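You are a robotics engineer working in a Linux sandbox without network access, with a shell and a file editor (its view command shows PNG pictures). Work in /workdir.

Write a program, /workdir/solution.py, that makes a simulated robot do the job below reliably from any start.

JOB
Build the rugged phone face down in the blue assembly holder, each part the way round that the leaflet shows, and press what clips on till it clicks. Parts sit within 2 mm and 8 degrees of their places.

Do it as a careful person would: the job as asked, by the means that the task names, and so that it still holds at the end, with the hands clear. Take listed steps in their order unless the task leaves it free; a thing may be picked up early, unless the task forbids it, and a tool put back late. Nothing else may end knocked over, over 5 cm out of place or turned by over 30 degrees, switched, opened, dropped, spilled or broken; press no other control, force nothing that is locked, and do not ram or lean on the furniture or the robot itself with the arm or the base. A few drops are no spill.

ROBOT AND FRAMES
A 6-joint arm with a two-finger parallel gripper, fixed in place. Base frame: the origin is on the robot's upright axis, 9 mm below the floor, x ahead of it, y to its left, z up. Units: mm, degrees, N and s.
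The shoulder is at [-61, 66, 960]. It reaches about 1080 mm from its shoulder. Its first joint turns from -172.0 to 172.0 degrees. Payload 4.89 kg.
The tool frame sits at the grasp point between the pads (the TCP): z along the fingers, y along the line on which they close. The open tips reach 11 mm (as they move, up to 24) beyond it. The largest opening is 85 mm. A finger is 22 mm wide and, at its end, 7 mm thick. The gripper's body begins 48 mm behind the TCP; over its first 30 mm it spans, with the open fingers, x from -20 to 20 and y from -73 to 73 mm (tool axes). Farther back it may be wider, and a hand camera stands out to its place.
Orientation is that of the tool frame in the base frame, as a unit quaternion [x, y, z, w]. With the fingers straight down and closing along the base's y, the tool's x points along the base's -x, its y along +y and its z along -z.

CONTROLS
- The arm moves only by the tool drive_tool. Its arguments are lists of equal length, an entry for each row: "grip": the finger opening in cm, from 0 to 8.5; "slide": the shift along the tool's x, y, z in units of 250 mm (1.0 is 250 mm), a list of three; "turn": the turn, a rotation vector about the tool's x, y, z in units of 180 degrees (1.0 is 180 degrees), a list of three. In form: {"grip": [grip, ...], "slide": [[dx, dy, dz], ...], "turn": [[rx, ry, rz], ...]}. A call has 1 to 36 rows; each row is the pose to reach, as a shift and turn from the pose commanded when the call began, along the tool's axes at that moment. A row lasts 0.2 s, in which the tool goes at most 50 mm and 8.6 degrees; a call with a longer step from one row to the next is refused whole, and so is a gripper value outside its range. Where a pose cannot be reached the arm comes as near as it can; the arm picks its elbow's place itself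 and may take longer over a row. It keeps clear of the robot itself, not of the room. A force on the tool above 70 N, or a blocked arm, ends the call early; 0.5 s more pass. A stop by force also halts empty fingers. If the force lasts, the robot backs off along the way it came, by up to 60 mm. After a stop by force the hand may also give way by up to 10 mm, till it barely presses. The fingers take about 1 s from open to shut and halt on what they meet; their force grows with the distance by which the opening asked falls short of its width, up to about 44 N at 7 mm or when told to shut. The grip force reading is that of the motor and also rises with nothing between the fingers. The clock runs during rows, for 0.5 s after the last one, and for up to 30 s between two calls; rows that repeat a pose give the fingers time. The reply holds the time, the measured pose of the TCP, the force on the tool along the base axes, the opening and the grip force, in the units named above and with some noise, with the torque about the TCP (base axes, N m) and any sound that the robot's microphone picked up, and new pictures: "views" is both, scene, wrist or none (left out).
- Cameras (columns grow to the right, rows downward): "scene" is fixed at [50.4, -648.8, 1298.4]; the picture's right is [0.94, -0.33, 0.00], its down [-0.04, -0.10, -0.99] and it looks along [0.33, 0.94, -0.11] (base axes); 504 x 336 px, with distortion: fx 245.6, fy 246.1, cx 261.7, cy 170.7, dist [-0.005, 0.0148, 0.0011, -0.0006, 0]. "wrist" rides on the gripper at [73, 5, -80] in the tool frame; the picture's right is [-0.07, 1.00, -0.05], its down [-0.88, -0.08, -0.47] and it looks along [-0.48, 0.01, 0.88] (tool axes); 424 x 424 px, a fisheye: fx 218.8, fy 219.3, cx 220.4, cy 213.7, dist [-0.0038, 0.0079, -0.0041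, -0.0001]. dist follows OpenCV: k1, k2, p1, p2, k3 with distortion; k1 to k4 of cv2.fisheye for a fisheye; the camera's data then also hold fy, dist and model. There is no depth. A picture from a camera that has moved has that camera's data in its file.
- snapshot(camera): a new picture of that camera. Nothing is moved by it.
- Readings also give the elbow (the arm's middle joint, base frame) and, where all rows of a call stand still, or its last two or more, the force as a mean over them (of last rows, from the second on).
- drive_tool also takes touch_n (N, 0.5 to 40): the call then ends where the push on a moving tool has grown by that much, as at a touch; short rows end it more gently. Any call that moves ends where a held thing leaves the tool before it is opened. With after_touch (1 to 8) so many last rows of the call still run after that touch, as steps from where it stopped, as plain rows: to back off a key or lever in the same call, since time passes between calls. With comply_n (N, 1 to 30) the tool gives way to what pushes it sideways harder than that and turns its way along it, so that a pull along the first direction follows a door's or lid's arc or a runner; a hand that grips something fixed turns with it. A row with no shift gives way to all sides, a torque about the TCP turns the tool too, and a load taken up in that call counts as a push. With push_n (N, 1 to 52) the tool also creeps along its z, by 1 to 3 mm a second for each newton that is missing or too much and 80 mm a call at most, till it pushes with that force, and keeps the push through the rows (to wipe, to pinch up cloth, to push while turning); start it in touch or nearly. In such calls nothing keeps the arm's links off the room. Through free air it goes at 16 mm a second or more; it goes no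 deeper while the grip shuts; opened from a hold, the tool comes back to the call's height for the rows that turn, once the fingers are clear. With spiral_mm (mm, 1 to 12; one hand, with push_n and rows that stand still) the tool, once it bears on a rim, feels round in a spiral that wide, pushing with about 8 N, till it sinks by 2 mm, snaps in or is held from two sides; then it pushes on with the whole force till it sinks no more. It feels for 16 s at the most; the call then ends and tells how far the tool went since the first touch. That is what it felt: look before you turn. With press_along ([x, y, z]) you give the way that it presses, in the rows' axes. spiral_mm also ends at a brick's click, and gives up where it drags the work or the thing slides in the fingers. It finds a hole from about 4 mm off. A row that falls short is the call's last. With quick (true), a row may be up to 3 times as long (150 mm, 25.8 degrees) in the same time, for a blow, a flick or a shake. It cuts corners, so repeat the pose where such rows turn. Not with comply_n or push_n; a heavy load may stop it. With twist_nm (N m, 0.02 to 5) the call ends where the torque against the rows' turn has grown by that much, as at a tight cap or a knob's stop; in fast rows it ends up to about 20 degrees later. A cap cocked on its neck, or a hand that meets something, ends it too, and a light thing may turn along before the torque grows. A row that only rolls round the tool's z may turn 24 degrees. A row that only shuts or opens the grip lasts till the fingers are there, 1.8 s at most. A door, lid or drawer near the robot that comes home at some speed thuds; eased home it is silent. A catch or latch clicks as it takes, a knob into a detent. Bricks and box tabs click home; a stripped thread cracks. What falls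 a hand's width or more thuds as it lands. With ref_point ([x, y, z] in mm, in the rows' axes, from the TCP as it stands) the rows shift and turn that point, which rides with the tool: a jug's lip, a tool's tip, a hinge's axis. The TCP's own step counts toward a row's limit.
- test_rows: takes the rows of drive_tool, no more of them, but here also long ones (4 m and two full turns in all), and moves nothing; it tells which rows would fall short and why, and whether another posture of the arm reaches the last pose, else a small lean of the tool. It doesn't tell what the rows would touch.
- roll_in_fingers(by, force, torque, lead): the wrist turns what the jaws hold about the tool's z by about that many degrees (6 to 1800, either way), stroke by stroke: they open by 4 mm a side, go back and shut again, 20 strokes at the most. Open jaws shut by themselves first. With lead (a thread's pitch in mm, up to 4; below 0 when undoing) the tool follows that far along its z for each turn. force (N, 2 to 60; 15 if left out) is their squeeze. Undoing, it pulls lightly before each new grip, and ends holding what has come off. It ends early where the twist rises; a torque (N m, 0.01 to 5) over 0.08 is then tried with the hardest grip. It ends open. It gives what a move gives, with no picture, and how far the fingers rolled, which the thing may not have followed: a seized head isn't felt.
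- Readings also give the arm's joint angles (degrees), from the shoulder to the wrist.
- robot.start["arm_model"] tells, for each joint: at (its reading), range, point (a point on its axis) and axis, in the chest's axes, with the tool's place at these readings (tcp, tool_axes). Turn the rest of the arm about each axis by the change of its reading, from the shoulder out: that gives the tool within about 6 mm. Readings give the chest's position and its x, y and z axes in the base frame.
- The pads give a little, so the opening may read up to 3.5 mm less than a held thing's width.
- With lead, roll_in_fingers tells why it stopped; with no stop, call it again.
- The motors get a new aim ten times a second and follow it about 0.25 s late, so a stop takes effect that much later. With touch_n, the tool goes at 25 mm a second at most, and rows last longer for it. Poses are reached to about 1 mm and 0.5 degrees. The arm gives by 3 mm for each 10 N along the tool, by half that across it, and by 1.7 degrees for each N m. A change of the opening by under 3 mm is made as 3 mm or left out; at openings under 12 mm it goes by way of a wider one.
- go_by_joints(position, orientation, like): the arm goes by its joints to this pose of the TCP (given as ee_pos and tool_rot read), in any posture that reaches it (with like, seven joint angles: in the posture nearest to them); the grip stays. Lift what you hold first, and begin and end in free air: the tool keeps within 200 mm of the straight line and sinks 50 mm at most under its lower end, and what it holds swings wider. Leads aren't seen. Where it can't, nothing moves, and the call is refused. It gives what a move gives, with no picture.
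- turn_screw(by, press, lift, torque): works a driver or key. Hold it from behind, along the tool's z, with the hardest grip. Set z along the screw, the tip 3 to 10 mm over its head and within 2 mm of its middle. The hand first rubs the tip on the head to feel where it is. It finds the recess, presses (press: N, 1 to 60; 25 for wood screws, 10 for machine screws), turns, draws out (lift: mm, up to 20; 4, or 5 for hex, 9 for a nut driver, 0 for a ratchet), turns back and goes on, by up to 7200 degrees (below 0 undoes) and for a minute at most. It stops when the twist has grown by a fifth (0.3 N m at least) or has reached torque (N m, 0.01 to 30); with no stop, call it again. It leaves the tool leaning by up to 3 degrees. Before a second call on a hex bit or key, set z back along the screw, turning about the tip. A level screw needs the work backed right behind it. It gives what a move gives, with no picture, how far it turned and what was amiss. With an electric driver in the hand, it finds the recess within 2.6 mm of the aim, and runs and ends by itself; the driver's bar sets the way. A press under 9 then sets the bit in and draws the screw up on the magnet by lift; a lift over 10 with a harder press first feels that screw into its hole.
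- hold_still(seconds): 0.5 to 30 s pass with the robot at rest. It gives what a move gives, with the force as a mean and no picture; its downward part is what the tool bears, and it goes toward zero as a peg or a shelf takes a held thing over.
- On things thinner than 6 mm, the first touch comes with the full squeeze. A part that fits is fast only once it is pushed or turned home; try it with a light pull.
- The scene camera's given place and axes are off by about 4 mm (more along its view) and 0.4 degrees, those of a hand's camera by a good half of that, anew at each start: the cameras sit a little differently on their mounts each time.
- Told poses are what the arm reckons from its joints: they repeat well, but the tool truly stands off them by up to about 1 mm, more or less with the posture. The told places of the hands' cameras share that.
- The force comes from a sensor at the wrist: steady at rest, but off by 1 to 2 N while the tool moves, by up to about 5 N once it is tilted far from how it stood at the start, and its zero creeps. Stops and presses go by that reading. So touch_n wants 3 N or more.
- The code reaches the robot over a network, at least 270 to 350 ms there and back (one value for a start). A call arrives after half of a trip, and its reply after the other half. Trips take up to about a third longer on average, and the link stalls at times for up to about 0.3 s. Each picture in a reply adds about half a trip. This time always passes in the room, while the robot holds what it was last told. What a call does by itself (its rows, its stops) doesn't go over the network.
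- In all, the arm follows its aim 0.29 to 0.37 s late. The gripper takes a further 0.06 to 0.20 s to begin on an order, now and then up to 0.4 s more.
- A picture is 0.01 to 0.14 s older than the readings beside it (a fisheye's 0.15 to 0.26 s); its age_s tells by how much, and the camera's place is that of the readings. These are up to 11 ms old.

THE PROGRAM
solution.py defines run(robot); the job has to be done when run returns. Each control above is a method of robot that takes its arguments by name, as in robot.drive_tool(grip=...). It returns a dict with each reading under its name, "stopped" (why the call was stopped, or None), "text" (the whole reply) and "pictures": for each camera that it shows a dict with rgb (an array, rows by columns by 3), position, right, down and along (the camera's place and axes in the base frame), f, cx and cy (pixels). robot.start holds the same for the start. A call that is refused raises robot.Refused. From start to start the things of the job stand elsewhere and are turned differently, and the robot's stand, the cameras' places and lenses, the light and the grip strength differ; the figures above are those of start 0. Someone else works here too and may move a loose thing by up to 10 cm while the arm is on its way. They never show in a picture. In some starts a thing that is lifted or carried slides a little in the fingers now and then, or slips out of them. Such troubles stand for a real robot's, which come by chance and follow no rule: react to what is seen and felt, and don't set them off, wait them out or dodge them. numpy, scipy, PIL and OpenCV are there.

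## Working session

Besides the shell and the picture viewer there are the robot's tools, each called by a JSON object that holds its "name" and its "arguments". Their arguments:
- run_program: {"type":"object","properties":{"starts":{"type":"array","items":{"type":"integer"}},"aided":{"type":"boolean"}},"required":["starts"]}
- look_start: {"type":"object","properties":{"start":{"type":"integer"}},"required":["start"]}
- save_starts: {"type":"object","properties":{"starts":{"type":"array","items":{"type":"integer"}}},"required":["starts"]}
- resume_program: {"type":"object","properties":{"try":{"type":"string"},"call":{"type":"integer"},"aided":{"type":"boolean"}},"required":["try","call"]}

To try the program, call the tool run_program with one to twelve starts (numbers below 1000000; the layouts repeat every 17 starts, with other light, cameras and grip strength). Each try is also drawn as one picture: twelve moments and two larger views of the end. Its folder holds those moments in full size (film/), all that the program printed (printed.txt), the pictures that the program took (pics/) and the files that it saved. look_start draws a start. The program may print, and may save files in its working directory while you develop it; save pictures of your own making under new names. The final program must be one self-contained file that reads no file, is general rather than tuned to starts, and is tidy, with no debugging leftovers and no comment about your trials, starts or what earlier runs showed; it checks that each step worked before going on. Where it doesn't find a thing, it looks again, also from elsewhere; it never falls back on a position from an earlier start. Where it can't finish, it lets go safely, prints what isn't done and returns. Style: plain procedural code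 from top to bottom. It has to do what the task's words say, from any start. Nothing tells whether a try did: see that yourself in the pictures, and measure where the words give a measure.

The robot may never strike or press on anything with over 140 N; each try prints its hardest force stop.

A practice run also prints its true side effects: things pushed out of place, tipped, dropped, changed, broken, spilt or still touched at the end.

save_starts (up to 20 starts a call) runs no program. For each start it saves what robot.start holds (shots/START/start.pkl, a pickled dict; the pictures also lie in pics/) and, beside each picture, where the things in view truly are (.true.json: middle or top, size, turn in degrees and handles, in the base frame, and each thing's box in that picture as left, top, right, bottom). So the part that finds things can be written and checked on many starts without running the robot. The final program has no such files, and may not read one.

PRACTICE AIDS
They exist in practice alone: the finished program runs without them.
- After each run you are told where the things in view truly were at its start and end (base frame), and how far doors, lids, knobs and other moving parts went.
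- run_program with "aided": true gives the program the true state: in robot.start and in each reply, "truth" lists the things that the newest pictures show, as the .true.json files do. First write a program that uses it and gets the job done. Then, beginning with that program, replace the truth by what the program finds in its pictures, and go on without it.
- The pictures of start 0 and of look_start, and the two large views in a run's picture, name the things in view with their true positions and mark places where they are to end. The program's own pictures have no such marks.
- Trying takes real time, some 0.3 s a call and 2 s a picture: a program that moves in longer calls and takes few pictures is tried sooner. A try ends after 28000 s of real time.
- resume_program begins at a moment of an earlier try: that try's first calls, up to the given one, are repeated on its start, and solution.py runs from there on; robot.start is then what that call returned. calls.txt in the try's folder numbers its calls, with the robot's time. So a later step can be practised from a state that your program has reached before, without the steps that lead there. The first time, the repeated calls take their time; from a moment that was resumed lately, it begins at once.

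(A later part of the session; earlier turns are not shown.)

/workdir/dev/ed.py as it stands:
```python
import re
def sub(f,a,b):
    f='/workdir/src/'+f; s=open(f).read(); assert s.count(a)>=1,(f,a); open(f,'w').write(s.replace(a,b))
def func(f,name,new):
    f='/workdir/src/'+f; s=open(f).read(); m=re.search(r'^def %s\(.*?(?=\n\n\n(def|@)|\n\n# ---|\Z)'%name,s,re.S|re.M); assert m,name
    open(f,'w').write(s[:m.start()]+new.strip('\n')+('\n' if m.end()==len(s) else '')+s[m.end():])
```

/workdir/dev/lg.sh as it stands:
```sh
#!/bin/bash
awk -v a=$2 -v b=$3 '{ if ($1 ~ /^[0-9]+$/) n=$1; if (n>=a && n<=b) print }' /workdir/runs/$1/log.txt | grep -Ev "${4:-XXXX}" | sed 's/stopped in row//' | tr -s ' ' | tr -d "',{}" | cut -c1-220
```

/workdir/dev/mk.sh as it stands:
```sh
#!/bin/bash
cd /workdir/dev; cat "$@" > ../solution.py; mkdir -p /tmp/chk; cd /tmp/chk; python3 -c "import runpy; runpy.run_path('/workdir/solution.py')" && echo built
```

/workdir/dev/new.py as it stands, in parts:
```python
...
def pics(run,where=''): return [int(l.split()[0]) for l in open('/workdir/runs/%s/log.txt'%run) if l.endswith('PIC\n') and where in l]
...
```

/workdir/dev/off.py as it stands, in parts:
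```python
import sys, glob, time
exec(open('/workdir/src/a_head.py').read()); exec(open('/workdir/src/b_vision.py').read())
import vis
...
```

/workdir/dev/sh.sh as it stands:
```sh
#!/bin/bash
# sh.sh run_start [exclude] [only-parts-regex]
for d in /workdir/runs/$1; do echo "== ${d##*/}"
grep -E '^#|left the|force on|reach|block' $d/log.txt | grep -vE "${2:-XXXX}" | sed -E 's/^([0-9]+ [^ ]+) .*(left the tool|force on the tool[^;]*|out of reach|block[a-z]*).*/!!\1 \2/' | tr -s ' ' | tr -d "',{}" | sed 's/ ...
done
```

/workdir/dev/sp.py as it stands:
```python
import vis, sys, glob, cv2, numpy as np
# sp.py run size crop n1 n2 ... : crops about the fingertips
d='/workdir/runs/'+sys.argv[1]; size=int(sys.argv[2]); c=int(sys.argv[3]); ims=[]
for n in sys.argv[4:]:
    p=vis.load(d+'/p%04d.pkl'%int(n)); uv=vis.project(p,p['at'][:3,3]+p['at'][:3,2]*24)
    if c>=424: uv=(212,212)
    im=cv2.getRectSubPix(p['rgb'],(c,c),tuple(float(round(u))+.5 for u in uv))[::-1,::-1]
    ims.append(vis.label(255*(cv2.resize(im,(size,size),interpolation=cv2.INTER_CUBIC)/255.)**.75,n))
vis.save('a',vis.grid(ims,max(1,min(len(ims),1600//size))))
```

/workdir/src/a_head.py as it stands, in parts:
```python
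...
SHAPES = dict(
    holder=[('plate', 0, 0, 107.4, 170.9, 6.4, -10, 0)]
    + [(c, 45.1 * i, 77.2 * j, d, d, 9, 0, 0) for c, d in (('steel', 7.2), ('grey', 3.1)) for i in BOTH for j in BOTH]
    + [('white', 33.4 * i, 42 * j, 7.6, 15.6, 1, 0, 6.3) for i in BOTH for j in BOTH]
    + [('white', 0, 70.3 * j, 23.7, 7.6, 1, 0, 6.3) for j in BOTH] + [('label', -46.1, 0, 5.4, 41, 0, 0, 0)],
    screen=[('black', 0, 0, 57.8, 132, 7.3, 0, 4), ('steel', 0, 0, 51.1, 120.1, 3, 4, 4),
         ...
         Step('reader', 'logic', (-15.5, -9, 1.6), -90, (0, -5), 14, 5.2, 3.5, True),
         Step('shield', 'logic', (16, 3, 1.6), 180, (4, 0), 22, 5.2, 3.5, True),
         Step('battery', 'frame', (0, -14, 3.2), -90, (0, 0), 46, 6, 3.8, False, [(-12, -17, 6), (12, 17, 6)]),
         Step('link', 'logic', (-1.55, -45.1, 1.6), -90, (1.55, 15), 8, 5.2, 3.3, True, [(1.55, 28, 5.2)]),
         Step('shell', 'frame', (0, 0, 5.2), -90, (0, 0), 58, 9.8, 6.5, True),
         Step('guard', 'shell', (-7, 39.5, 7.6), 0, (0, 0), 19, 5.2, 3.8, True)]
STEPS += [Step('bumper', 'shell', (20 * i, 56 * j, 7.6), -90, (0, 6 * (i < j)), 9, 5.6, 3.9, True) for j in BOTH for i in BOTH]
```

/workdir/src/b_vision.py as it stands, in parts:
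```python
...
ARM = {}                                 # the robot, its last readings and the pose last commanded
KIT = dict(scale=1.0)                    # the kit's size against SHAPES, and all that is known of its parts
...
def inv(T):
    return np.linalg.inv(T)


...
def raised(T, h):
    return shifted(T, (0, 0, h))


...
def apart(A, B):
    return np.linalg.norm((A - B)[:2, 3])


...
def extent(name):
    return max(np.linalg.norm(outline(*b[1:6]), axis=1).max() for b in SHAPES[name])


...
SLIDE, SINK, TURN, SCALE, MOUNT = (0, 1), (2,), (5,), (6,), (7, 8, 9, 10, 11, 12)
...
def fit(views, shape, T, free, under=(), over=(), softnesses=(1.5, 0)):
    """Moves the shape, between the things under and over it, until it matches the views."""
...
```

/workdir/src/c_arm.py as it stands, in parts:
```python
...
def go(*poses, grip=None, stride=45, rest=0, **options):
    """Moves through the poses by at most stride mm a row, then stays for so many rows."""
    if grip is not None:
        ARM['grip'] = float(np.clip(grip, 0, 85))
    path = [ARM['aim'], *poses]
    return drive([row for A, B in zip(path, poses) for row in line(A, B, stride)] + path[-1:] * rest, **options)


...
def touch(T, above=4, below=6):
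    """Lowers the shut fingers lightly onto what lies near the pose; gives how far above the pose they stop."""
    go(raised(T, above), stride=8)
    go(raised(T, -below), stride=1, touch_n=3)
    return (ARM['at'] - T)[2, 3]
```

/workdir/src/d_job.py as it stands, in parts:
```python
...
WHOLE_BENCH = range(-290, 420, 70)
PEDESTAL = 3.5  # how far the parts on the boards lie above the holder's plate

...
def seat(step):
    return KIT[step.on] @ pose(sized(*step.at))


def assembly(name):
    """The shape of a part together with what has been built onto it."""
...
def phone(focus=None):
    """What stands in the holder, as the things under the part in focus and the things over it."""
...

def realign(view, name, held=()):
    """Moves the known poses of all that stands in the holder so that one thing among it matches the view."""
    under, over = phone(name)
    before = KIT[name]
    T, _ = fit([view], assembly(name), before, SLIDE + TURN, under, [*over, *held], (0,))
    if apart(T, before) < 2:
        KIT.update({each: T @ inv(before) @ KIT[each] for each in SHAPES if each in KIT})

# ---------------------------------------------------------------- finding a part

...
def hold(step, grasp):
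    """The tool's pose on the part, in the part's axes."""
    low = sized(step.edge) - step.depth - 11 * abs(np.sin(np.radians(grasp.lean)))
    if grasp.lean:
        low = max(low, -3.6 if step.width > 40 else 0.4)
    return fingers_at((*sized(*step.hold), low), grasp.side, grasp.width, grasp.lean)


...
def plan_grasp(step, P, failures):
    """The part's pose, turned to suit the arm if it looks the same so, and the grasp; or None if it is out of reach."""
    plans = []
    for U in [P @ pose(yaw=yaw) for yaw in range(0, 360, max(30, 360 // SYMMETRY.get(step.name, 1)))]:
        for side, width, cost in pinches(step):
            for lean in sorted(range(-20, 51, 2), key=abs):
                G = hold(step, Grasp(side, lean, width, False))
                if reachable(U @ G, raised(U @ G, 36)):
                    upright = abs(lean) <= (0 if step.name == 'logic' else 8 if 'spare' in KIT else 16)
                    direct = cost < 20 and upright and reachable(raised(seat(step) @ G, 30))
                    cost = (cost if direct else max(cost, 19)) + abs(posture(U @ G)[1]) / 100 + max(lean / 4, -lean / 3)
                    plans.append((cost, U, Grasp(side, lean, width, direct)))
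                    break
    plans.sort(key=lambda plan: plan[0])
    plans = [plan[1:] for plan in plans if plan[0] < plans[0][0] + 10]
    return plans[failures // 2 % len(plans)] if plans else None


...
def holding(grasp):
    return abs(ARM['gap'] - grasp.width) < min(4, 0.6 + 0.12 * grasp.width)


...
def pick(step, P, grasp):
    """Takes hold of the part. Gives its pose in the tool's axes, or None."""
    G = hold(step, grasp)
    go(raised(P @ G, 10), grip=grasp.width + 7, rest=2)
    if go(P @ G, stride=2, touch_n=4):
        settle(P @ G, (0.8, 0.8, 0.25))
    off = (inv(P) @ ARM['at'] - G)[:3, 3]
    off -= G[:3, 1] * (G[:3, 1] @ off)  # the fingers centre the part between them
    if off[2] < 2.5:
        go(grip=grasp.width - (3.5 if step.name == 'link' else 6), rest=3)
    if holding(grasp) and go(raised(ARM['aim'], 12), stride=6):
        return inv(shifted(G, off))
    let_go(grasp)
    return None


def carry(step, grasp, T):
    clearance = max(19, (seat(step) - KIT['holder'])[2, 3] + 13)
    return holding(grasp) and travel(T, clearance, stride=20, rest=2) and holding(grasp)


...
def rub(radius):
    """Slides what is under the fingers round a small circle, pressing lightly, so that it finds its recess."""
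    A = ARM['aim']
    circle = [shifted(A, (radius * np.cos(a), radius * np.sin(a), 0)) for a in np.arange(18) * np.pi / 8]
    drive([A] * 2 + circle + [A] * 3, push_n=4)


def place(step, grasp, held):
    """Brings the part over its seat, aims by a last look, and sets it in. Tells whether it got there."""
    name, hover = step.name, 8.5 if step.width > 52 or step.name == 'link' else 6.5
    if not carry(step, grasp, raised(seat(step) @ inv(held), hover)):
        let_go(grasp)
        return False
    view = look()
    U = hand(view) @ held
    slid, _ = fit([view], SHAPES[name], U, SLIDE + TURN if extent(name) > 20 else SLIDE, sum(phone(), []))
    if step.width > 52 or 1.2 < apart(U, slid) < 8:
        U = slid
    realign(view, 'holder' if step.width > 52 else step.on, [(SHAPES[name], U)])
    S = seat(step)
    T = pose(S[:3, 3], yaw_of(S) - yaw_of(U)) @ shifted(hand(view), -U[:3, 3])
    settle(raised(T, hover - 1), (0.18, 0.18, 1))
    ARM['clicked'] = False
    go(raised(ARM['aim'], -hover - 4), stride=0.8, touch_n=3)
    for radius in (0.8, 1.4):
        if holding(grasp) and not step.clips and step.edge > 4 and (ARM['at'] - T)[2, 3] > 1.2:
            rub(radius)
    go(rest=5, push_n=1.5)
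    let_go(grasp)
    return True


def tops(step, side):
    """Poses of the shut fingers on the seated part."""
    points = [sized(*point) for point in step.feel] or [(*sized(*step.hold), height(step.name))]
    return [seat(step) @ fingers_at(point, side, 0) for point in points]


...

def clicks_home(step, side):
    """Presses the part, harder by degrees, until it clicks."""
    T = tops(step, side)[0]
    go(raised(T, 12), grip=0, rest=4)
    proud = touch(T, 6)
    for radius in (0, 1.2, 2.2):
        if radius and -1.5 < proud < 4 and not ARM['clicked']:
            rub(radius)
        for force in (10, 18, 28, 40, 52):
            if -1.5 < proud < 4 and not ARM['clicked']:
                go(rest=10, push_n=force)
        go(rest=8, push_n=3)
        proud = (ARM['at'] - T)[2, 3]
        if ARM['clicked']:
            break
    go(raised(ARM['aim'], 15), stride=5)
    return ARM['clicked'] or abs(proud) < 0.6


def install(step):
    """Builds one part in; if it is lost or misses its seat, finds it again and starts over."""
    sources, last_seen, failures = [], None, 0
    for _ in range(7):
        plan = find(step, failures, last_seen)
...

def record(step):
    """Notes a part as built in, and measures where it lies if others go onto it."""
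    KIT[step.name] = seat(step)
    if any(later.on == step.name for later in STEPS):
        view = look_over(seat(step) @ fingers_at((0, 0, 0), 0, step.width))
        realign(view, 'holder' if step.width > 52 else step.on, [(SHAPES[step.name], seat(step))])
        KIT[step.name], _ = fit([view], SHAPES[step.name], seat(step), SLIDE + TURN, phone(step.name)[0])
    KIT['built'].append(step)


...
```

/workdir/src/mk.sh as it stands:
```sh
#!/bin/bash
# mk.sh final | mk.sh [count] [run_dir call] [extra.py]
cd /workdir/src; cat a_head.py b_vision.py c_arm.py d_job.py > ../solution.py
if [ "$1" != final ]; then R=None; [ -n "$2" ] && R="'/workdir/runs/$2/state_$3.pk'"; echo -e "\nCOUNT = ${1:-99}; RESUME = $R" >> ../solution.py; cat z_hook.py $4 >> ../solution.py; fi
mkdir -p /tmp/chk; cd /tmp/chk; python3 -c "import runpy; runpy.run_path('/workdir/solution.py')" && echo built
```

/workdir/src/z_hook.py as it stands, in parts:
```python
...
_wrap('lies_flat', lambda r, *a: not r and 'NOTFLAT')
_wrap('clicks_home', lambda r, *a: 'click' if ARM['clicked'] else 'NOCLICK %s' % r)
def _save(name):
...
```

View /workdir/pics/a.png

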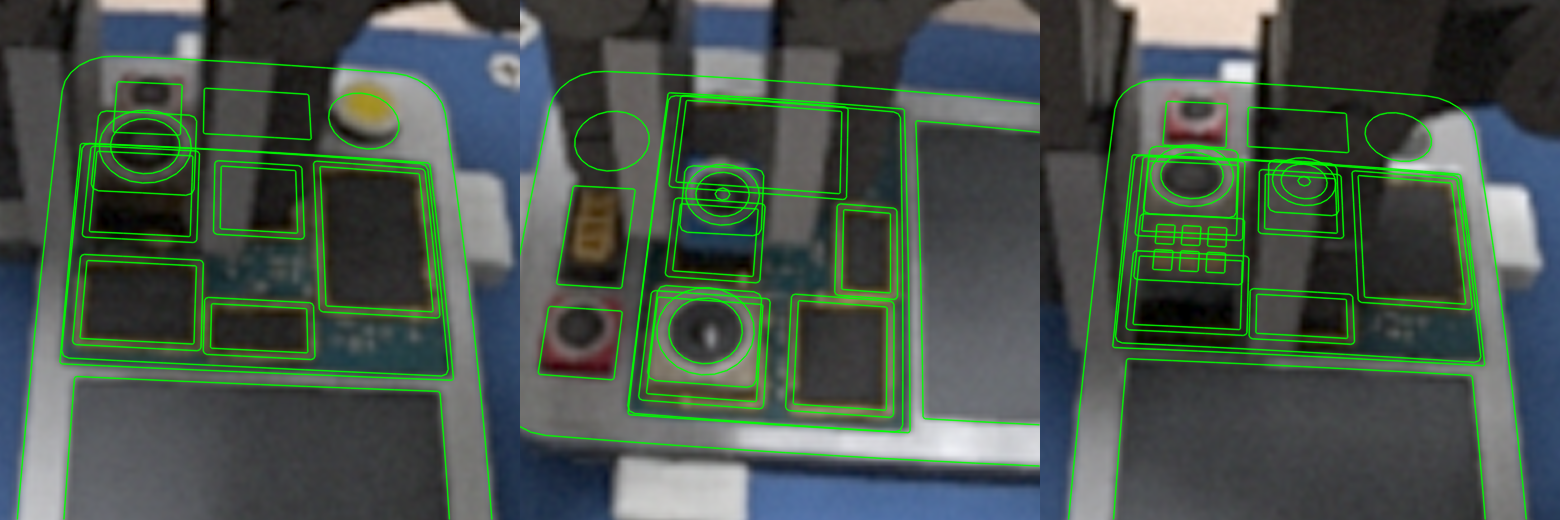

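```bash
cd /workdir/dev; python3 - <<'E'
from ed import *
D='d_job.py'; A='a_head.py'
func(D,'realign','''
def realign(view, name, held=()):
    """Corrects the known pose of a thing in the holder by the view, and with it those of the things on top."""
    under, over = phone(name)
    before = KIT[name]
    T, _ = fit([view], assembly(name), before, SLIDE + TURN, under, [*over, *held], (0,))
    if apart(T, before) < 2.5:
        KIT.update({each: T @ inv(before) @ KIT[each] for each in STACK[STACK.index(name):] if each in KIT})
''')
sub(D,"PEDESTAL = 3.5","STACK = ('holder', 'screen', 'frame', 'logic', 'link', 'shell')\nPEDESTAL = 3.5")
sub(D,"""    realign(view, 'holder' if step.width > 52 else step.on, [(SHAPES[name], U)])
""","""    for base in ('holder',) + dict(frame=('frame',), logic=('frame', 'logic'), shell=('shell',)).get(step.on, ()) * (step.width < 52):
        realign(view, base, [(SHAPES[name], U)])
""")
func(D,'record','''
def record(step):
    KIT[step.name] = seat(step)
    KIT['built'].append(step)
''')
sub(D,"(0 if step.name == 'logic' else 8 if","(0 if step.name in ('logic', 'link') else 8 if")
sub(D,"-3.6 if step.width > 40 else 0.4","-3.6 if extent(step.name) > 25 else 0.4")
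sub(D,"grasp.width - (3.5 if step.name == 'link' else 6)","grasp.width - 6")
sub(D,"[2, 3] + 13)","[2, 3] + (25 if step.name == 'link' else 13))")
sub(D,"""    go(raised(ARM['aim'], -hover - 4), stride=0.8, touch_n=3)
    for radius in (0.8, 1.4):
        if holding(grasp) and not step.clips and step.edge > 4 and (ARM['at'] - T)[2, 3] > 1.2:
            rub(radius)
    go(rest=5, push_n=1.5)
""","""    if name in DROPS:
        go(raised(ARM['aim'], DROPS[name] - (ARM['at'] - T)[2, 3]), stride=0.8)
    else:
        go(raised(ARM['aim'], -hover - 4), stride=0.8, touch_n=3)
        for radius in (0.8, 1.4):
            if holding(grasp) and not step.clips and step.edge > 4 and (ARM['at'] - T)[2, 3] > 1.2:
                rub(radius)
        go(rest=5, push_n=1.5)
""")
sub(A,"(16, 3, 1.6), 180, (4, 0), 22, 5.2, 3.5, True)","(16, 3, 1.6), -90, (0, -12), 14, 5.2, 3.5, True, [(0, 0, 5.2)])")
sub(A,"(1.55, 15), 8, 5.2, 3.3, True","(1.55, 31), 12, 5.2, 3.6, True")
sub(A,"(0, 6 * (i < j))","(0, 3 + 3 * j)")
open('/workdir/src/a_head.py','a').write("DROPS = dict(wide=2.5)  # let go so far above the seat, as the fingers would brush its neighbours lower down\n")
E
cd ../src; ./mk.sh 99 025_start1 426
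```

```text
built
```

{"name": "resume_program", "arguments": {"try": "025_start1", "call": 426, "aided": true}}

```text
start 1: the program ran to its end; ended at 1385 s after 140 calls; force stops 3, the hardest at 87 N; side effects: none; picture: runs/026_start1/film.png
truly, at the start (base frame, mm): touch screen module middle [614.0, 736.0, 752.0], turned -78.0 degrees; logic board middle [747.0, 765.0, 752.0], turned 86.0 degrees; rugged phone battery middle [763.0, 679.0, 753.0], turned -78.0 degrees; metal mid frame middle [631.0, 652.0, 753.0], turned -78.0 degrees; orange back shell middle [648.0, 569.0, 755.0], turned -78.0 degrees
truly, at the end (base frame, mm): touch screen module middle [732.0, 450.0, 749.0], turned -85.0 degrees; rugged phone battery middle [719.0, 469.0, 759.0], turned -83.0 degrees; metal mid frame middle [732.0, 450.0, 754.0], turned -85.0 degrees; orange back shell middle [732.0, 450.0, 764.0], turned -88.0 degrees; black lens guard middle [728.0, 228.0, 754.0], turned -82.0 degrees; black rubber bumper middle [666.0, 302.0, 754.0], turned -83.0 degrees; black rubber bumper middle [677.0, 245.0, 754.0], turned 94.0 degrees; black rubber bumper middle [684.0, 192.0, 754.0], turned -66.0 degrees; black rubber bumper middle [691.0, 141.0, 754.0], turned -82.0 degrees; module board middle [752.0, 231.0, 744.0], turned -82.0 degrees; leaflet middle [1018.0, 469.0, 874.0], turned -98.0 degrees; phone parts board middle [684.0, 663.0, 747.0], turned -78.0 degrees; square microscope column middle [700.0, 25.0, 762.0], turned -85.0 degrees; stand parts board middle [757.0, -43.0, 745.0], turned -85.0 degrees; white focus mount middle [758.0, -79.0, 769.0], turned -85.0 degrees; stereo microscope head middle [872.0, -61.0, 794.0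], turned -85.0 degrees
failed shell
```

```bash
cd /workdir/dev; ./sh.sh 026_start1
```

```text
== 026_start1
@432 cands (780.8 596.0 750.5 y-76.2) (753.3 526.5 750.5 y-90.0) (621.6 583.2 750.5 y103.8); spot .72; fit1(-.77 -.65 0 y-2.5) q0.88; fit1(-2.19 .99 0 y-2.5) q0.44; fit3(-.06 .41 -1.01 y-.0) q0.83; fit1(.04 -.25 0 y0.0) q0.88; fit1(-.07 -.05 0 y-.0) q0.70; fit2(-.04 -.02 0 y0.0) q0.79; @436 plan (780.1 596.7 750.2 y-78.6) s-90 l-14 w11.8 False; picked gap 11.5; aside; @449 cands (632.3 652.3 750.5 y-76.2) (635.9 535.1 750.5 y96.9) (637.4 535.4 750.5 y96.9); spot .79; fit1(.36 -.38 0 y-2.3) q0.90; fit1(-3.33 .66 0 y-2.3) q0.36; fit3(-.22 .12 -1.83 y0.0) q0.91; fit1(.20 -.10 0 y-.0) q0.91; fit1(-.07 0 0 y0.0) q0.91; fit2(-.04 -.02 0 y0.0) q0.91; @453 plan (632.0 651.9 750.2 y-78.4) s-90 l0 w11.8 True; picked gap 11.5; fit1(-.28 -.17 0 y-.6) q0.75; fit1(-.47 -1.23 0 y0.0) q0.31; fit1(.12 .87 0 y-.0) q0.57; fit1(.30 -.33 0 y0.0) q0.74; @466 placed; touch .95; RUB 1.2; click; STATE link 480 wall 471 cpu 20
@480 cands (649.3 567.9 750.5 y-78.9) (648.5 574.6 750.5 y-83.8); spot .76; fit1(-.80 -.08 0 y0.3) q0.86; fit1(.80 .04 0 y0.3) q0.49; fit3(.01 .03 -.42 y-.0) q0.82; fit1(-.02 .02 0 y-.0) q0.87; fit1(.49 .14 0 y0.0) q0.84; fit2(.22 .05 0 y-.0) q0.84; @484 plan (649.2 568.5 750.2 y-78.6) s-90 l0 w57.0 True; picked gap 56.9; fit1(-.01 -.35 0 y-.1) q0.82; fit1(.24 .05 0 y0.0) q0.77; @498 placed; touch 3.54; !!505 clicks_home force on the tool passed its limit at 70 N (the readings are from after the stop); RUB 1.2; RUB 2.2; !!519 clicks_home force on the tool passed its limit at 70 N (the readings are from after the stop); !!520 clicks_home force on the tool passed its limit at 87 N (the readings are from after the stop); NOCLICK False; @526 cands (728.4 372.3 750.5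 y93.7) (710.3 370.0 750.5 y-83.8) (620.3 445.0 750.5 y4.9); spot .29; @528 REJECT; spot .03; @530 REJECT; spot .01; @532 REJECT; @538 cands ; @560 cands (708.8 366.2 750.5 y93.7) (713.8 372.3 750.5 y-83.8) (706.6 358.4 750.5 y-88.8); spot .23; @562 REJECT; spot -.01; @564 REJECT; spot .06; @566 REJECT; END
```

```bash
cd /workdir/dev; ./lg.sh 026_start1 456 480 '^#'; python3 sp.py 026_start1 520 260 $(python3 -c "
from new import *
print(*pics('026_start1','place'),pics('026_start1','look_over')[2])")
```

```text
456 pick 1069.4 [662.0 656.1 776.3] F [-0.2 0.23 -0.52] gap 5.8 11.5 34.8 
457 pick 1070.8 [662.1 656.3 788.0] F [-0.4 0.1 -1.0] gap 5.8 11.5 35.1 
458 place/carry/travel 1075.4 [750.6 451.1 790.1] F [0.04 0.54 -0.75] gap 5.8 11.5 34.0 
459 place PIC
460 place/settle 1079.0 [749.8 451.3 789.2] F [0.1 0.3 -1.0] gap 5.8 11.5 34.7 
461 place/settle 1080.8 [749.6 451.5 789.3] F [0.0 0.5 -0.9] gap 5.8 11.5 35.3 
462 place/settle 1082.6 [749.5 451.5 789.3] F [0.2 0.1 -0.7] gap 5.8 11.5 34.4 
463 place 1085.2 touch_n: 3 [749.2 451.8 785.5] F [0.0 0.0 0.0] gap 5.8 11.5 35.2 9: TOUCH
464 place 1087.2 push_n: 1.5 [749.2 451.8 785.5] F [-0.4 -0.27 1.84] gap 5.8 11.5 35.1 
465 place/let_go 1089.2 [749.3 451.9 785.5] F [-0.08 0.17 2.24] gap 15.8 16.1 0.2 
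466 place/let_go 1090.9 [749.7 451.2 799.6] F [-0.2 0.0 -0.9] gap 15.8 15.6 0.0 
467 clicks_home 1092.9 [747.0 450.7 796.5] F [-0.21 0.35 -0.88] gap 0.0 0.0 48.5 
468 clicks_home/touch 1094.2 [747.0 450.9 790.5] F [-0.3 0.4 -0.2] gap 0.0 0.0 48.4 
469 clicks_home/touch 1096.4 touch_n: 3 [747.0 450.6 785.9] F [0.4 0.6 0.4] gap 0.0 0.0 49.6 7: TOUCH
470 clicks_home 1099.5 push_n: 10 [747.5 450.9 785.7] F [-2.17 -0.91 9.43] gap 0.0 0.0 49.9 
471 clicks_home 1102.5 push_n: 18 [747.5 451.1 785.7] F [-2.83 -3.0 17.15] gap 0.0 0.0 49.6 
472 clicks_home 1105.5 push_n: 28 [747.8 451.7 785.6] F [-5.9 -1.74 26.89] gap 0.0 0.0 50.2 
473 clicks_home 1108.5 push_n: 40 [748.0 451.8 785.5] F [-8.77 -3.16 38.66] gap 0.0 0.0 50.1 
474 clicks_home 1111.6 push_n: 52 [748.1 451.9 785.5] F [-10.71 -5.89 50.53] gap 0.0 0.0 49.5 
475 clicks_home 1114.2 push_n: 3 [747.7 451.6 785.8] F [-1.29 -0.47 12.32] gap 0.0 0.0 48.0 
476 clicks_home/rub 1119.8 push_n: 4 [747.5 451.3 785.6] F [0.42 -0.01 3.78] gap 0.0 0.0 49.9 
477 clicks_home 1122.8 push_n: 10 [747.8 451.2 785.4] F [-0.45 0.61 9.29] gap 0.0 0.0 50.0 
478 clicks_home 1125.8 push_n: 18 [747.8 451.3 785.1] F [-0.64 -0.75 16.88] gap 0.0 0.0 49.9 heard: snap
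479 clicks_home 1128.4 push_n: 3 [747.7 451.4 785.1] F [-0.24 0.21 5.13] gap 0.0 0.0 49.7 
480 clicks_home 1130.1 [746.7 451.2 798.1] F [0.0 1.0 -0.7] gap 0.0 0.0 47.6 
```

View /workdir/pics/a.png

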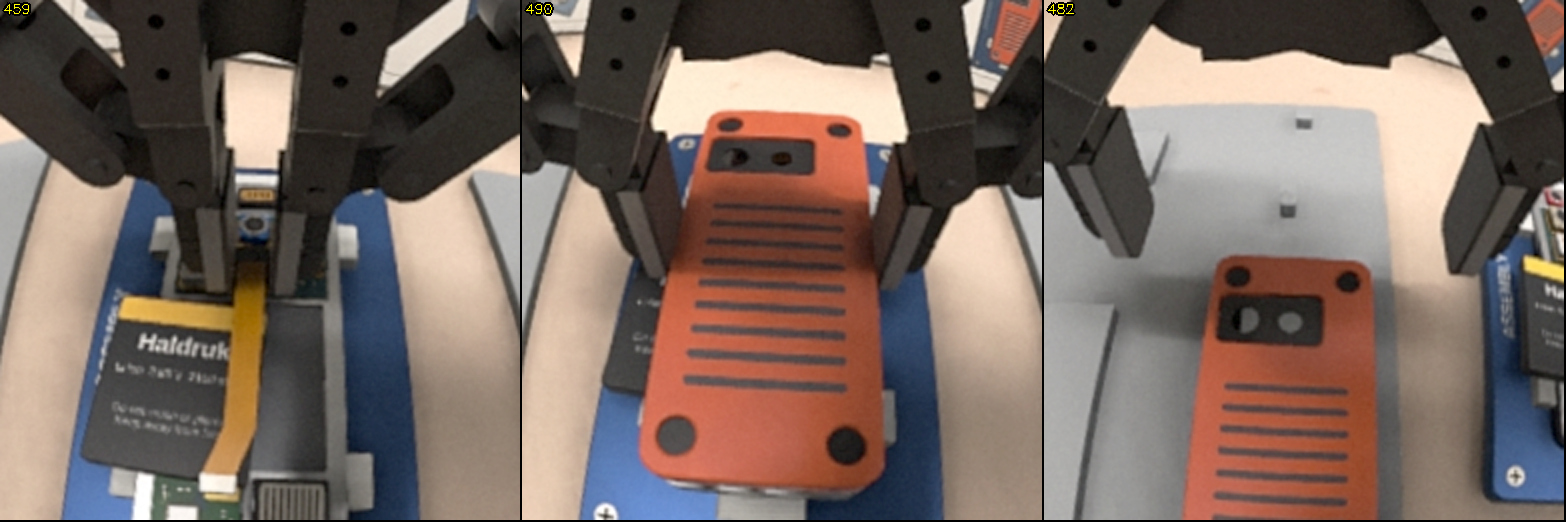

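```bash
cd /workdir/dev; ./lg.sh 026_start1 426 429 '^#'; ./lg.sh 025_start1 414 427 '^#'; grep -n "" ../runs/026_start1/calls.txt | sed -n '1,3p'|cut -c1-200; python3 sp.py 026_start1 420 300 428 447
```

```text
427 look_down 998.4 [692.8 596.2 874.6] F [0.4 0.1 -0.5] gap 85.0 85.2 0.1 
428 look_down PIC
429 look_down 1000.7 [679.7 642.2 876.8] F [-0.1 0.0 -0.6] gap 85.0 85.2 0.1 
414 place/settle 972.2 [719.8 448.1 783.7] F [0.3 0.3 -0.4] gap 39.2 45.1 34.3 
415 place 975.1 touch_n: 3 [719.6 448.2 778.5] F [0.0 0.1 0.1] gap 39.2 45.1 34.2 10: TOUCH
416 place 977.1 push_n: 1.5 [719.6 448.2 778.5] F [-0.18 0.06 1.66] gap 39.2 45.1 34.4 
417 place/let_go 978.9 [719.5 448.0 777.5] F [-0.03 0.05 0.18] gap 49.2 48.7 0.1 
418 place/let_go 980.5 [719.8 447.9 792.7] F [0.0 -0.1 -0.9] gap 49.2 48.7 0.0 
419 lies_flat 982.5 [701.8 458.6 794.0] F [-0.07 0.03 -0.6] gap 0.0 0.0 36.2 
420 lies_flat/touch 983.7 [701.9 458.7 787.6] F [-0.1 0.4 -0.4] gap 0.0 0.0 36.3 
421 lies_flat/touch 986.0 touch_n: 3 [701.8 458.6 784.0] F [0.0 0.5 0.5] gap 0.0 0.0 49.8 7: TOUCH
422 lies_flat 987.4 [701.8 458.6 795.7] F [-0.3 0.2 -0.9] gap 0.0 0.0 36.3 
423 lies_flat 989.4 [736.6 437.7 794.0] F [-0.09 0.38 -0.44] gap 0.0 0.0 35.7 
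424 lies_flat/touch 990.6 [736.9 438.0 787.8] F [0.0 0.5 -0.4] gap 0.0 0.0 35.6 
425 lies_flat/touch 993.0 touch_n: 3 [737.0 437.8 784.0] F [0.0 0.2 0.6] gap 0.0 0.0 36.0 8: TOUCH
426 lies_flat 994.4 [736.5 437.8 795.6] F [0.0 0.6 -1.0] gap 0.0 0.0 36.0 
427 inspect/look_over/travel 1006.8 [793.5 598.8 810.1] F [-0.25 0.25 -0.27] gap 85.0 85.2 0.0 
1:1 3.8 s drive_tool
2:2 4.2 s snapshot
3:3 6.6 s drive_tool
```

View /workdir/pics/a.png

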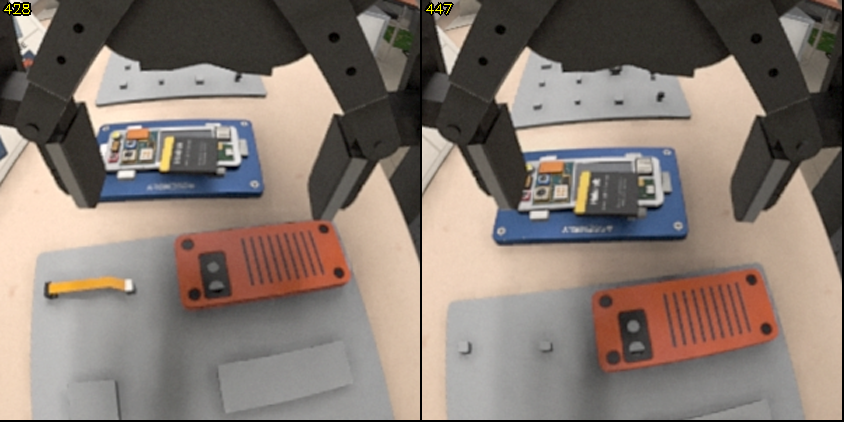

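```bash
cd /workdir/runs/026_start1; ls film | head -20; sed -n '418,430p' calls.txt; sed -n '424,428p' ../025_start1/calls.txt; python3 -c "
import cv2,glob,numpy as np
f=sorted(glob.glob('film/*.png')); im=cv2.imread(f[0]); print(im.shape); cv2.imwrite('/workdir/pics/a.png',im)"
```

```text
00_530s.png
01_602s.png
02_635s.png
03_707s.png
04_790s.png
05_832s.png
06_924s.png
07_974s.png
08_1083s.png
09_1212s.png
10_1277s.png
11_1385s.png
418 979.2 s drive_tool
419 981.2 s drive_tool
420 982.4 s drive_tool
421 985.4 s drive_tool
422 986.8 s drive_tool
423 988.8 s drive_tool
424 990.0 s drive_tool
425 993.0 s drive_tool
426 994.4 s drive_tool
427 998.4 s drive_tool
428 998.8 s snapshot
429 1000.7 s drive_tool
430 1001.0 s snapshot
424 990.6 s drive_tool
425 993.0 s drive_tool
426 994.4 s drive_tool
427 1006.8 s drive_tool
428 1007.1 s snapshot
(400, 640, 3)
```

View /workdir/pics/a.png

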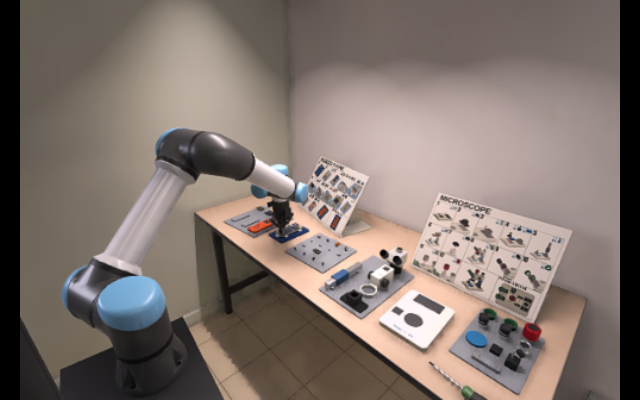

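```bash
cd /workdir/dev; python3 - <<'E'
from ed import *
D='d_job.py'; A='a_head.py'
func(D,'clicks_home','''
def clicks_home(step, side):
    """Presses the part, harder by degrees, until it clicks."""
    for k, T in enumerate(tops(step, side)):
        go(raised(T, 12), grip=0, rest=4)
        proud = touch(T, 6)
        for radius in (0, 1.2, 2.2)[:1 if k else 3]:
            if radius and -1.5 < proud < 4 and not ARM['clicked']:
                rub(radius)
                proud = (ARM['at'] - T)[2, 3]
            for force in (10, 18, 28, 40, 52)[:2 if k else 5]:
                if -1.5 < proud < 2.6 and not ARM['clicked']:
                    go(rest=10, push_n=force)
            go(rest=8, push_n=3)
            proud = (ARM['at'] - T)[2, 3]
            if ARM['clicked']:
                break
        go(raised(ARM['aim'], 15), stride=5)
        if not (ARM['clicked'] or abs(proud) < 0.6 or k):
            return False
        ARM['heard'], ARM['clicked'] = ARM['clicked'], False
    return True
''')
sub(A,"[(1.55, 28, 5.2)]","[(1.55, 28, 5.2), (-2.8, -38, 5.2)]")
sub('z_hook.py',"'click' if ARM['clicked'] else","'click' if r and ARM['heard'] else")
E
cd ../src; ./mk.sh
```

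```text
built
```

{"name": "run_program", "arguments": {"starts": [14,2,3,7], "aided": true}}

```text
start 14: the program ran to its end; ended at 1186 s after 548 calls; force stops 1, the hardest at 70 N; side effects: none; picture: runs/027_start14/film.png
truly, at the start (base frame, mm): touch screen module middle [524.0, 653.0, 755.0], turned -90.0 degrees; logic board middle [652.0, 656.0, 755.0], turned -87.0 degrees; ringer speaker middle [590.0, 103.0, 757.0], turned 93.0 degrees; green port board middle [541.0, 239.0, 757.0], turned 64.0 degrees; rugged phone battery middle [651.0, 573.0, 756.0], turned -90.0 degrees; metal mid frame middle [524.0, 572.0, 756.0], turned -90.0 degrees; large camera middle [637.0, 99.0, 757.0], turned 67.0 degrees; copper shield can middle [640.0, 147.0, 757.0], turned -91.0 degrees; white card reader middle [587.0, 196.0, 757.0], turned -114.0 degrees; orange link strip middle [652.0, 494.0, 756.0], turned -90.0 degrees; orange back shell middle [525.0, 492.0, 758.0], turned -90.0 degrees; black lens guard middle [535.0, 172.0, 757.0], turned -91.0 degrees; module board middle [562.0, 172.0, 748.0], turned -91.0 degrees; square microscope column middle [570.0, -43.0, 766.0], turned -85.0 degrees; stand parts board middle [628.0, -111.0, 748.0], turned -85.0 degrees; leaflet middle [870.0, 482.0, 876.0], turned -82.0 degrees
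truly, at the end (base frame, mm): red selfie camera middle [656.0, 421.0, 753.0], turned -86.0 degrees; orange back shell middle [601.0, 381.0, 763.0], turned -85.0 degrees; black lens guard middle [637.0, 391.0, 768.0], turned -85.0 degrees; black rubber bumper middle [551.0, 358.0, 769.0], turned 92.0 degrees; black rubber bumper middle [655.0, 367.0, 769.0], turned -87.0 degrees; black rubber bumper middle [651.0, 404.0, 769.0], turned -85.0 degrees; black rubber bumper middle [548.0, 395.0, 769.0], turned 98.0 degrees; leaflet middle [870.0, 482.0, 876.0], turned -82.0 degrees; module board middle [562.0, 172.0, 748.0], turned -91.0 degrees; phone parts board middle [575.0, 572.0, 750.0], turned -90.0 degrees; square microscope column middle [570.0, -43.0, 766.0], turned -85.0 degrees
The phone is built.

start 2: the program ran to its end; ended at 1359 s after 602 calls; force stops 0; side effects: none; picture: runs/027_start2/film.png
truly, at the start (base frame, mm): touch screen module middle [741.0, 563.0, 759.0], turned 86.0 degrees; logic board middle [876.0, 549.0, 759.0], turned -91.0 degrees; ringer speaker middle [847.0, -41.0, 761.0], turned 100.0 degrees; green port board middle [799.0, 108.0, 761.0], turned -113.0 degrees; rugged phone battery middle [864.0, 466.0, 760.0], turned -95.0 degrees; metal mid frame middle [732.0, 479.0, 760.0], turned -95.0 degrees; orange link strip middle [856.0, 385.0, 760.0], turned -95.0 degrees; orange back shell middle [719.0, 388.0, 762.0], turned 83.0 degrees; black lens guard middle [801.0, 32.0, 761.0], turned -91.0 degrees; module board middle [826.0, 32.0, 752.0], turned -91.0 degrees; square microscope column middle [741.0, -173.0, 770.0], turned -95.0 degrees; black column foot middle [657.0, -278.0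, 769.0], turned -95.0 degrees
truly, at the end (base frame, mm): orange back shell middle [850.0, 237.0, 768.0], turned -95.0 degrees; black lens guard middle [889.0, 240.0, 774.0], turned 85.0 degrees; black rubber bumper middle [903.0, 213.0, 774.0], turned 101.0 degrees; black rubber bumper middle [798.0, 260.0, 774.0], turned -97.0 degrees; black rubber bumper middle [795.0, 222.0, 774.0], turned -98.0 degrees; black rubber bumper middle [906.0, 252.0, 774.0], turned 84.0 degrees; leaflet middle [1141.0, 217.0, 875.0], turned -102.0 degrees; module board middle [826.0, 32.0, 752.0], turned -91.0 degrees; phone parts board middle [785.0, 474.0, 755.0], turned -95.0 degrees; square microscope column middle [741.0, -173.0, 770.0], turned -95.0 degrees
The phone is built.

start 3: the program ran to its end; ended at 282 s after 107 calls; force stops 0; side effects: none; picture: runs/027_start3/film.png
truly, at the start (base frame, mm): touch screen module middle [660.0, 572.0, 751.0], turned -89.0 degrees; logic board middle [794.0, 578.0, 751.0], turned 75.0 degrees; green port board middle [724.0, 119.0, 753.0], turned -79.0 degrees; rugged phone battery middle [793.0, 492.0, 752.0], turned -89.0 degrees; metal mid frame middle [662.0, 489.0, 752.0], turned -89.0 degrees; copper shield can middle [815.0, 3.0, 753.0], turned -95.0 degrees; orange link strip middle [795.0, 409.0, 752.0], turned -89.0 degrees; orange back shell middle [664.0, 405.0, 754.0], turned -89.0 degrees; black lens guard middle [712.0, 38.0, 753.0], turned -95.0 degrees; module board middle [739.0, 36.0, 744.0], turned -95.0 degrees; square microscope column middle [638.0, -162.0, 765.0], turned -96.0 degrees
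truly, at the end (base frame, mm): touch screen module middle [697.0, 449.0, 759.0], turned -91.0 degrees; logic board middle [794.0, 578.0, 751.0], turned 75.0 degrees; green port board middle [724.0, 119.0, 753.0], turned -79.0 degrees; rugged phone battery middle [793.0, 492.0, 752.0], turned -89.0 degrees; metal mid frame middle [662.0, 489.0, 752.0], turned -89.0 degrees; orange link strip middle [795.0, 409.0, 752.0], turned -89.0 degrees; orange back shell middle [664.0, 405.0, 754.0], turned -89.0 degrees; black lens guard middle [712.0, 38.0, 753.0], turned -95.0 degrees; phone parts board middle [715.0, 490.0, 746.0], turned -89.0 degrees; leaflet middle [1053.0, 170.0, 876.0], turned -102.0 degrees; module board middle [739.0, 36.0, 744.0], turned -95.0 degrees
Not built in: screen, frame, ear, selfie, motor, port, ringer, logic, large, wide, reader, shield, battery, link, shell, guard, bumper, bumper, bumper, bumper

start 7: the program ran to its end; ended at 1583 s after 696 calls; force stops 2, the hardest at 82 N; side effects: none; picture: runs/027_start7/film.png
truly, at the start (base frame, mm): touch screen module middle [547.0, 758.0, 760.0], turned 94.0 degrees; logic board middle [686.0, 766.0, 759.0], turned -88.0 degrees; ringer speaker middle [714.0, 155.0, 761.0], turned -112.0 degrees; green port board middle [631.0, 290.0, 761.0], turned -109.0 degrees; rugged phone battery middle [687.0, 680.0, 761.0], turned -87.0 degrees; metal mid frame middle [555.0, 673.0, 760.0], turned -87.0 degrees; orange link strip middle [691.0, 598.0, 760.0], turned -87.0 degrees; orange back shell middle [559.0, 589.0, 763.0], turned 93.0 degrees; black lens guard middle [651.0, 216.0, 761.0], turned -79.0 degrees; phone parts board middle [608.0, 676.0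, 755.0], turned -87.0 degrees
truly, at the end (base frame, mm): metal mid frame middle [667.0, 462.0, 761.0], turned -87.0 degrees; orange back shell middle [667.0, 462.0, 769.0], turned -87.0 degrees; black lens guard middle [704.0, 471.0, 774.0], turned 93.0 degrees; black rubber bumper middle [614.0, 439.0, 774.0], turned -129.0 degrees; black rubber bumper middle [612.0, 478.0, 774.0], turned -75.0 degrees; black rubber bumper middle [722.0, 446.0, 774.0], turned 80.0 degrees; black rubber bumper middle [720.0, 484.0, 774.0], turned 119.0 degrees; leaflet middle [949.0, 467.0, 870.0], turned -81.0 degrees; module board middle [678.0, 221.0, 752.0], turned -79.0 degrees; phone parts board middle [608.0, 676.0, 755.0], turned -87.0 degrees; square microscope column middle [615.0, 41.0, 771.0], turned -87.0 degrees
The phone is built.
```

```bash
cd /workdir/dev; cat > br.sh <<'E'
#!/bin/bash
# brief: br.sh runs [only]
/workdir/dev/sh.sh "$1" '^# fit|cands|spot|picked' "$2" | sed -E 's/ wall [0-9]+ cpu [0-9]+//; s/ w[0-9.]+ True//; s/@[0-9]+ placed; //; s/ \(the readings.*stop\)//; s/force on the tool passed its limit at//; s/ l0;/;/; s/plan //g; s/touch /t/g; s/STATE //'
E
chmod +x br.sh; ./sh.sh 027_start3; ./br.sh '027_start[127]*'; tail -qn1 ../runs/027_start*/log.txt | cut -c1-100; grep -h STATE ../runs/027_start7/log.txt | tail -1
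```

```text
== 027_start3
fit3(-.80 -.91 -6.07 y0.1) q0.88; fit9(1.54 1.41 1.29 y0.1) q0.93; touch .88; fit9(.12 .06 0 y-.1) q0.81; holder (758.4 239.4 746.2 y-96.2) s0.960 STATE holder 30 wall 36 cpu 9
@36 cands (660.1 571.9 749.6 y-88.8) (659.6 561.3 749.6 y-103.6) (779.6 406.3 749.6 y93.7); spot .82; fit1(-.15 .38 0 y0.1) q0.89; fit1(.14 -.42 0 y0.1) q0.77; fit3(-.15 .03 -.52 y-.0) q0.94; touch .22; fit1(.16 -.05 0 y-.0) q0.91; fit1(-.34 -.12 0 y-.0) q0.91; fit2(-.16 -.06 0 y0.0) q0.89; @44 plan (660.4 572.2 749.3 y-88.7) s-90 l0 w55.7 True; picked gap 55.6; !!52 place/carry/travel left the tool; @54 LOST; @58 cands (695.5 452.6 749.6 y-88.8) (785.5 402.6 749.6 y98.6) (752.9 324.7 749.6 y83.8); spot .70; fit1(-.36 -.93 0 y-2.6) q0.46; fit1(-.71 1.45 0 y-1.0) q0.18; @60 REJECT; spot .31; @62 REJECT; spot .25; @64 REJECT; @70 cands (695.9 446.1 749.6 y-93.7) (815.9 478.6 749.6 y177.5) (780.9 403.6 749.6 y98.6); spot .70; fit1(.67 -1.41 0 y-2.6) q0.49; fit1(-.61 1.57 0 y-2.6) q0.38; @72 REJECT; spot .32; @74 REJECT; spot .30; @77 REJECT; @99 cands (695.2 451.6 749.6 y-93.7) (782.7 404.1 749.6 y98.6) (815.5 479.2 749.6 y177.5); spot .69; fit1(-1.09 -1.17 0 y2.4) q0.46; fit1(.12 1.34 0 y0.8) q0.29; @101 REJECT; spot .30; @103 REJECT; spot .33; @106 REJECT; END
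== 027_start14
t-.12; holder (601.2 380.8 749.7 y-84.6) s0.926 holder 30
t-.07; @44 (523.5 651.9 752.4 y-89.5) s-90; t.10; screen 62
@66 (524.0 571.2 752.4 y-89.5) s-90; t1.46; click; frame 90
t.70; @104 (643.2 242.6 754.1 y157.6) s0; t.03; ear 120
@124 (589.1 238.1 754.1 y-174.7) s0; t-.21; selfie 140
t.98; @148 (485.9 241.7 754.0 y0.0) s180; t.03; motor 165
@169 (540.5 238.3 754.0 y63.2) s0; t.06; t-.20; port 191
t.37; @199 (588.8 103.0 753.7 y-87.0) s180; t.09; ringer 213
@217 (651.8 655.4 752.4 y-87.3) s-90; t-.35; t-.25; logic 238
@242 (636.6 99.0 753.7 y-114.0) s-90; t1.41; click; large 261
@265 (640.7 192.9 753.7 y-1.7) s180; t1.21; click; wide 283
@287 (586.1 195.6 753.7 y-114.1) s-90; t1.03; click; reader 308
t2.90; @316 (639.6 146.3 753.6 y-91.1) s-90; t.83; click; shield 339
@343 (651.0 572.4 752.4 y-89.5) s-90; t.27; t.07; battery 362
@366 (651.5 493.3 752.4 y-89.6) s-90; t.83; t-.27; !!389 clicks_home  70 N; NOCLICK True; link 391
@395 (524.8 490.8 752.4 y-89.5) s-90; t1.20; click; shell 414
@418 (534.7 171.9 753.6 y-91.2) s0; t1.42; click; guard 443
@447 (585.3 145.0 753.6 y-90.0) s-90; t1.45; click; bumper 472
@476 (483.5 103.4 753.7 y-90.0) s-90; t1.55; click; bumper 501
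@505 (481.5 149.7 753.7 y-90.0) s-90; t1.35; click; bumper 524
@528 (482.2 196.2 754.0 y-90.0) s-90; t1.35; click; bumper 547
END
== 027_start2
t.33; holder (849.9 236.9 754.4 y-95.2) s0.970 holder 30
t-.22; @44 (741.5 563.7 757.2 y86.1) s-90; t.12; screen 64
@68 (732.4 478.9 757.2 y-95.5) s-90; t1.27; click; frame 92
t1.23; @106 (851.8 58.2 758.1 y91.9) s0; t-.12; ear 123
@127 (848.9 7.2 758.1 y174.0) s0; t-.50; selfie 148
t-.88; @156 (750.8 -40.5 757.9 y0.0) s180; t.58; motor 177
@181 (799.6 107.9 758.1 y-113.2) s0; t-.21; t-.07; port 208
@212 (847.5 -41.2 757.9 y-80.2) s180; RUB .8; t-.30; ringer 232
@237 (876.4 548.7 757.2 y-90.9) s90 l24 w48.5 False; aside; @253 (732.2 478.7 757.2 y-95.6) s-90; t-.49; t-.39; logic 275
@279 (902.4 -42.6 758.1 y-89.5) s-90; t1.25; click; large 303
@307 (902.5 55.2 758.1 y-.5) s180; t1.15; click; wide 324
@328 (903.3 105.2 758.1 y-174.3) s-90; t1.02; click; reader 347
@351 (901.5 5.5 758.1 y-91.0) s-90; t.82; click; shield 367
@371 (864.5 466.3 757.2 y-95.3) s-90 l-6; t-.20; t-.20; battery 393
@397 (856.6 383.9 757.2 y-95.5) s-90 l-2 w11.6 False; aside; @415 (732.1 479.2 757.2 y-95.0) s-90; t1.02; t-.48; NOCLICK True; link 441
@445 (719.4 387.8 757.2 y83.1) s-90; t.97; click; shell 467
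@471 (801.3 32.2 757.9 y88.7) s0; t1.06; click; guard 494
@498 (751.0 57.9 757.9 y-90.0) s-90; t1.37; click; bumper 520
@524 (750.4 8.3 757.9 y-90.0) s-90; t1.37; click; bumper 547
@551 (855.9 104.0 758.1 y-90.0) s-90; t1.27; click; bumper 573
@577 (752.7 110.9 758.1 y-90.0) s-90; t1.37; click; bumper 601
END
== 027_start7
t.16; holder (666.7 461.5 754.4 y-87.0) s0.967 holder 30
t.26; @44 (546.9 757.9 757.6 y93.8) s-90; t.23; screen 63
@67 (555.1 672.8 757.6 y-86.9) s-90; t1.59; !!85 clicks_home  70 N; click; frame 87
t1.05; @101 (701.4 250.9 758.0 y110.8) s0; t-.09; ear 122
@126 (709.1 201.5 758.0 y-156.4) s0; t-.26; selfie 146
@150 (689.6 296.5 758.0 y0.0) s180; t.01; motor 170
@174 (631.3 290.0 758.0 y-109.9) s0; t-.17; t-.04; port 195
@197 REJECT; @199 REJECT; @203 (713.9 155.0 758.0 y67.9) s180; RUB .8; t.04; ringer 222
@226 (686.0 766.1 757.6 y-88.0) s180 l28 w32.9 False; aside; @245 (555.2 673.4 757.6 y-87.1) s-90; t-.17; t.03; logic 265
@269 (743.9 311.8 758.0 y-62.1) s-90; t1.39; click; large 288
@292 (751.8 261.4 758.0 y11.8) s180; t1.19; click; wide 316
@320 (775.2 161.5 758.0 y-98.4) s-90; t1.16; click; reader 340
@344 (761.4 212.0 758.0 y-78.8) s-90; t.96; click; shield 363
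@367 (687.4 680.2 757.6 y-86.8) s-90 l-6; RUB .8; t.23; t.03; battery 389
@393 (691.9 597.6 757.6 y-87.0) s-90; t1.26; t-.14; NOCLICK True; link 423
@427 (559.2 588.8 757.6 y93.1) s-90; t1.22; click; shell 451
@455 (651.5 215.8 758.0 y101.2) s0; t1.32; click; guard 477
@481 (593.9 230.0 758.0 y-90.0) s-90; t1.53; click; bumper 502
@506 (587.2 280.6 758.0 y-60.0) s-90; t1.53; click; bumper 527
t1.86; @535 (603.5 180.8 757.9 y-90.0) s-90; t2.13; RUB 1.2; RUB 2.2; !!571 clicks_home  82 N; NOCLICK False; @580 REJECT; @582 REJECT; @592 (615.6 129.0 757.9 y-90.0) s-90 l0 w8.7 True; @605 placed; t1.53; click; bumper 612
@614 REJECT; @616 REJECT; @618 REJECT; @626 REJECT; @628 REJECT; @630 REJECT; !!655 inspect/level_of out of reach; t.69; @660 (808.5 615.5 744.4 y120.0) s90 l-10 w8.7 False; aside; @676 (553.5 672.5 757.6 y-60.0) s-90; t1.43; click; bumper 695
END
548  1185.7  [660.5, 367.2, 888.9] F [0.4, -0.2, 0.4] gap 0.0 0.0 37.8 
602  1358.5  [908.8, 212.0, 893.7] F [0.5, -0.2, -1.2] gap 0.0 0.0 38.7 
107  281.5  [813.6, 433.9, 881.9] F [-0.9, -0.2, -1.2] gap 85.0 85.2 0.1 
696  1582.6  [727.6, 445.7, 893.9] F [-0.3, 0.5, -1.3] gap 0.0 0.0 34.7 
# STATE bumper 695 wall 1518 cpu 198
```

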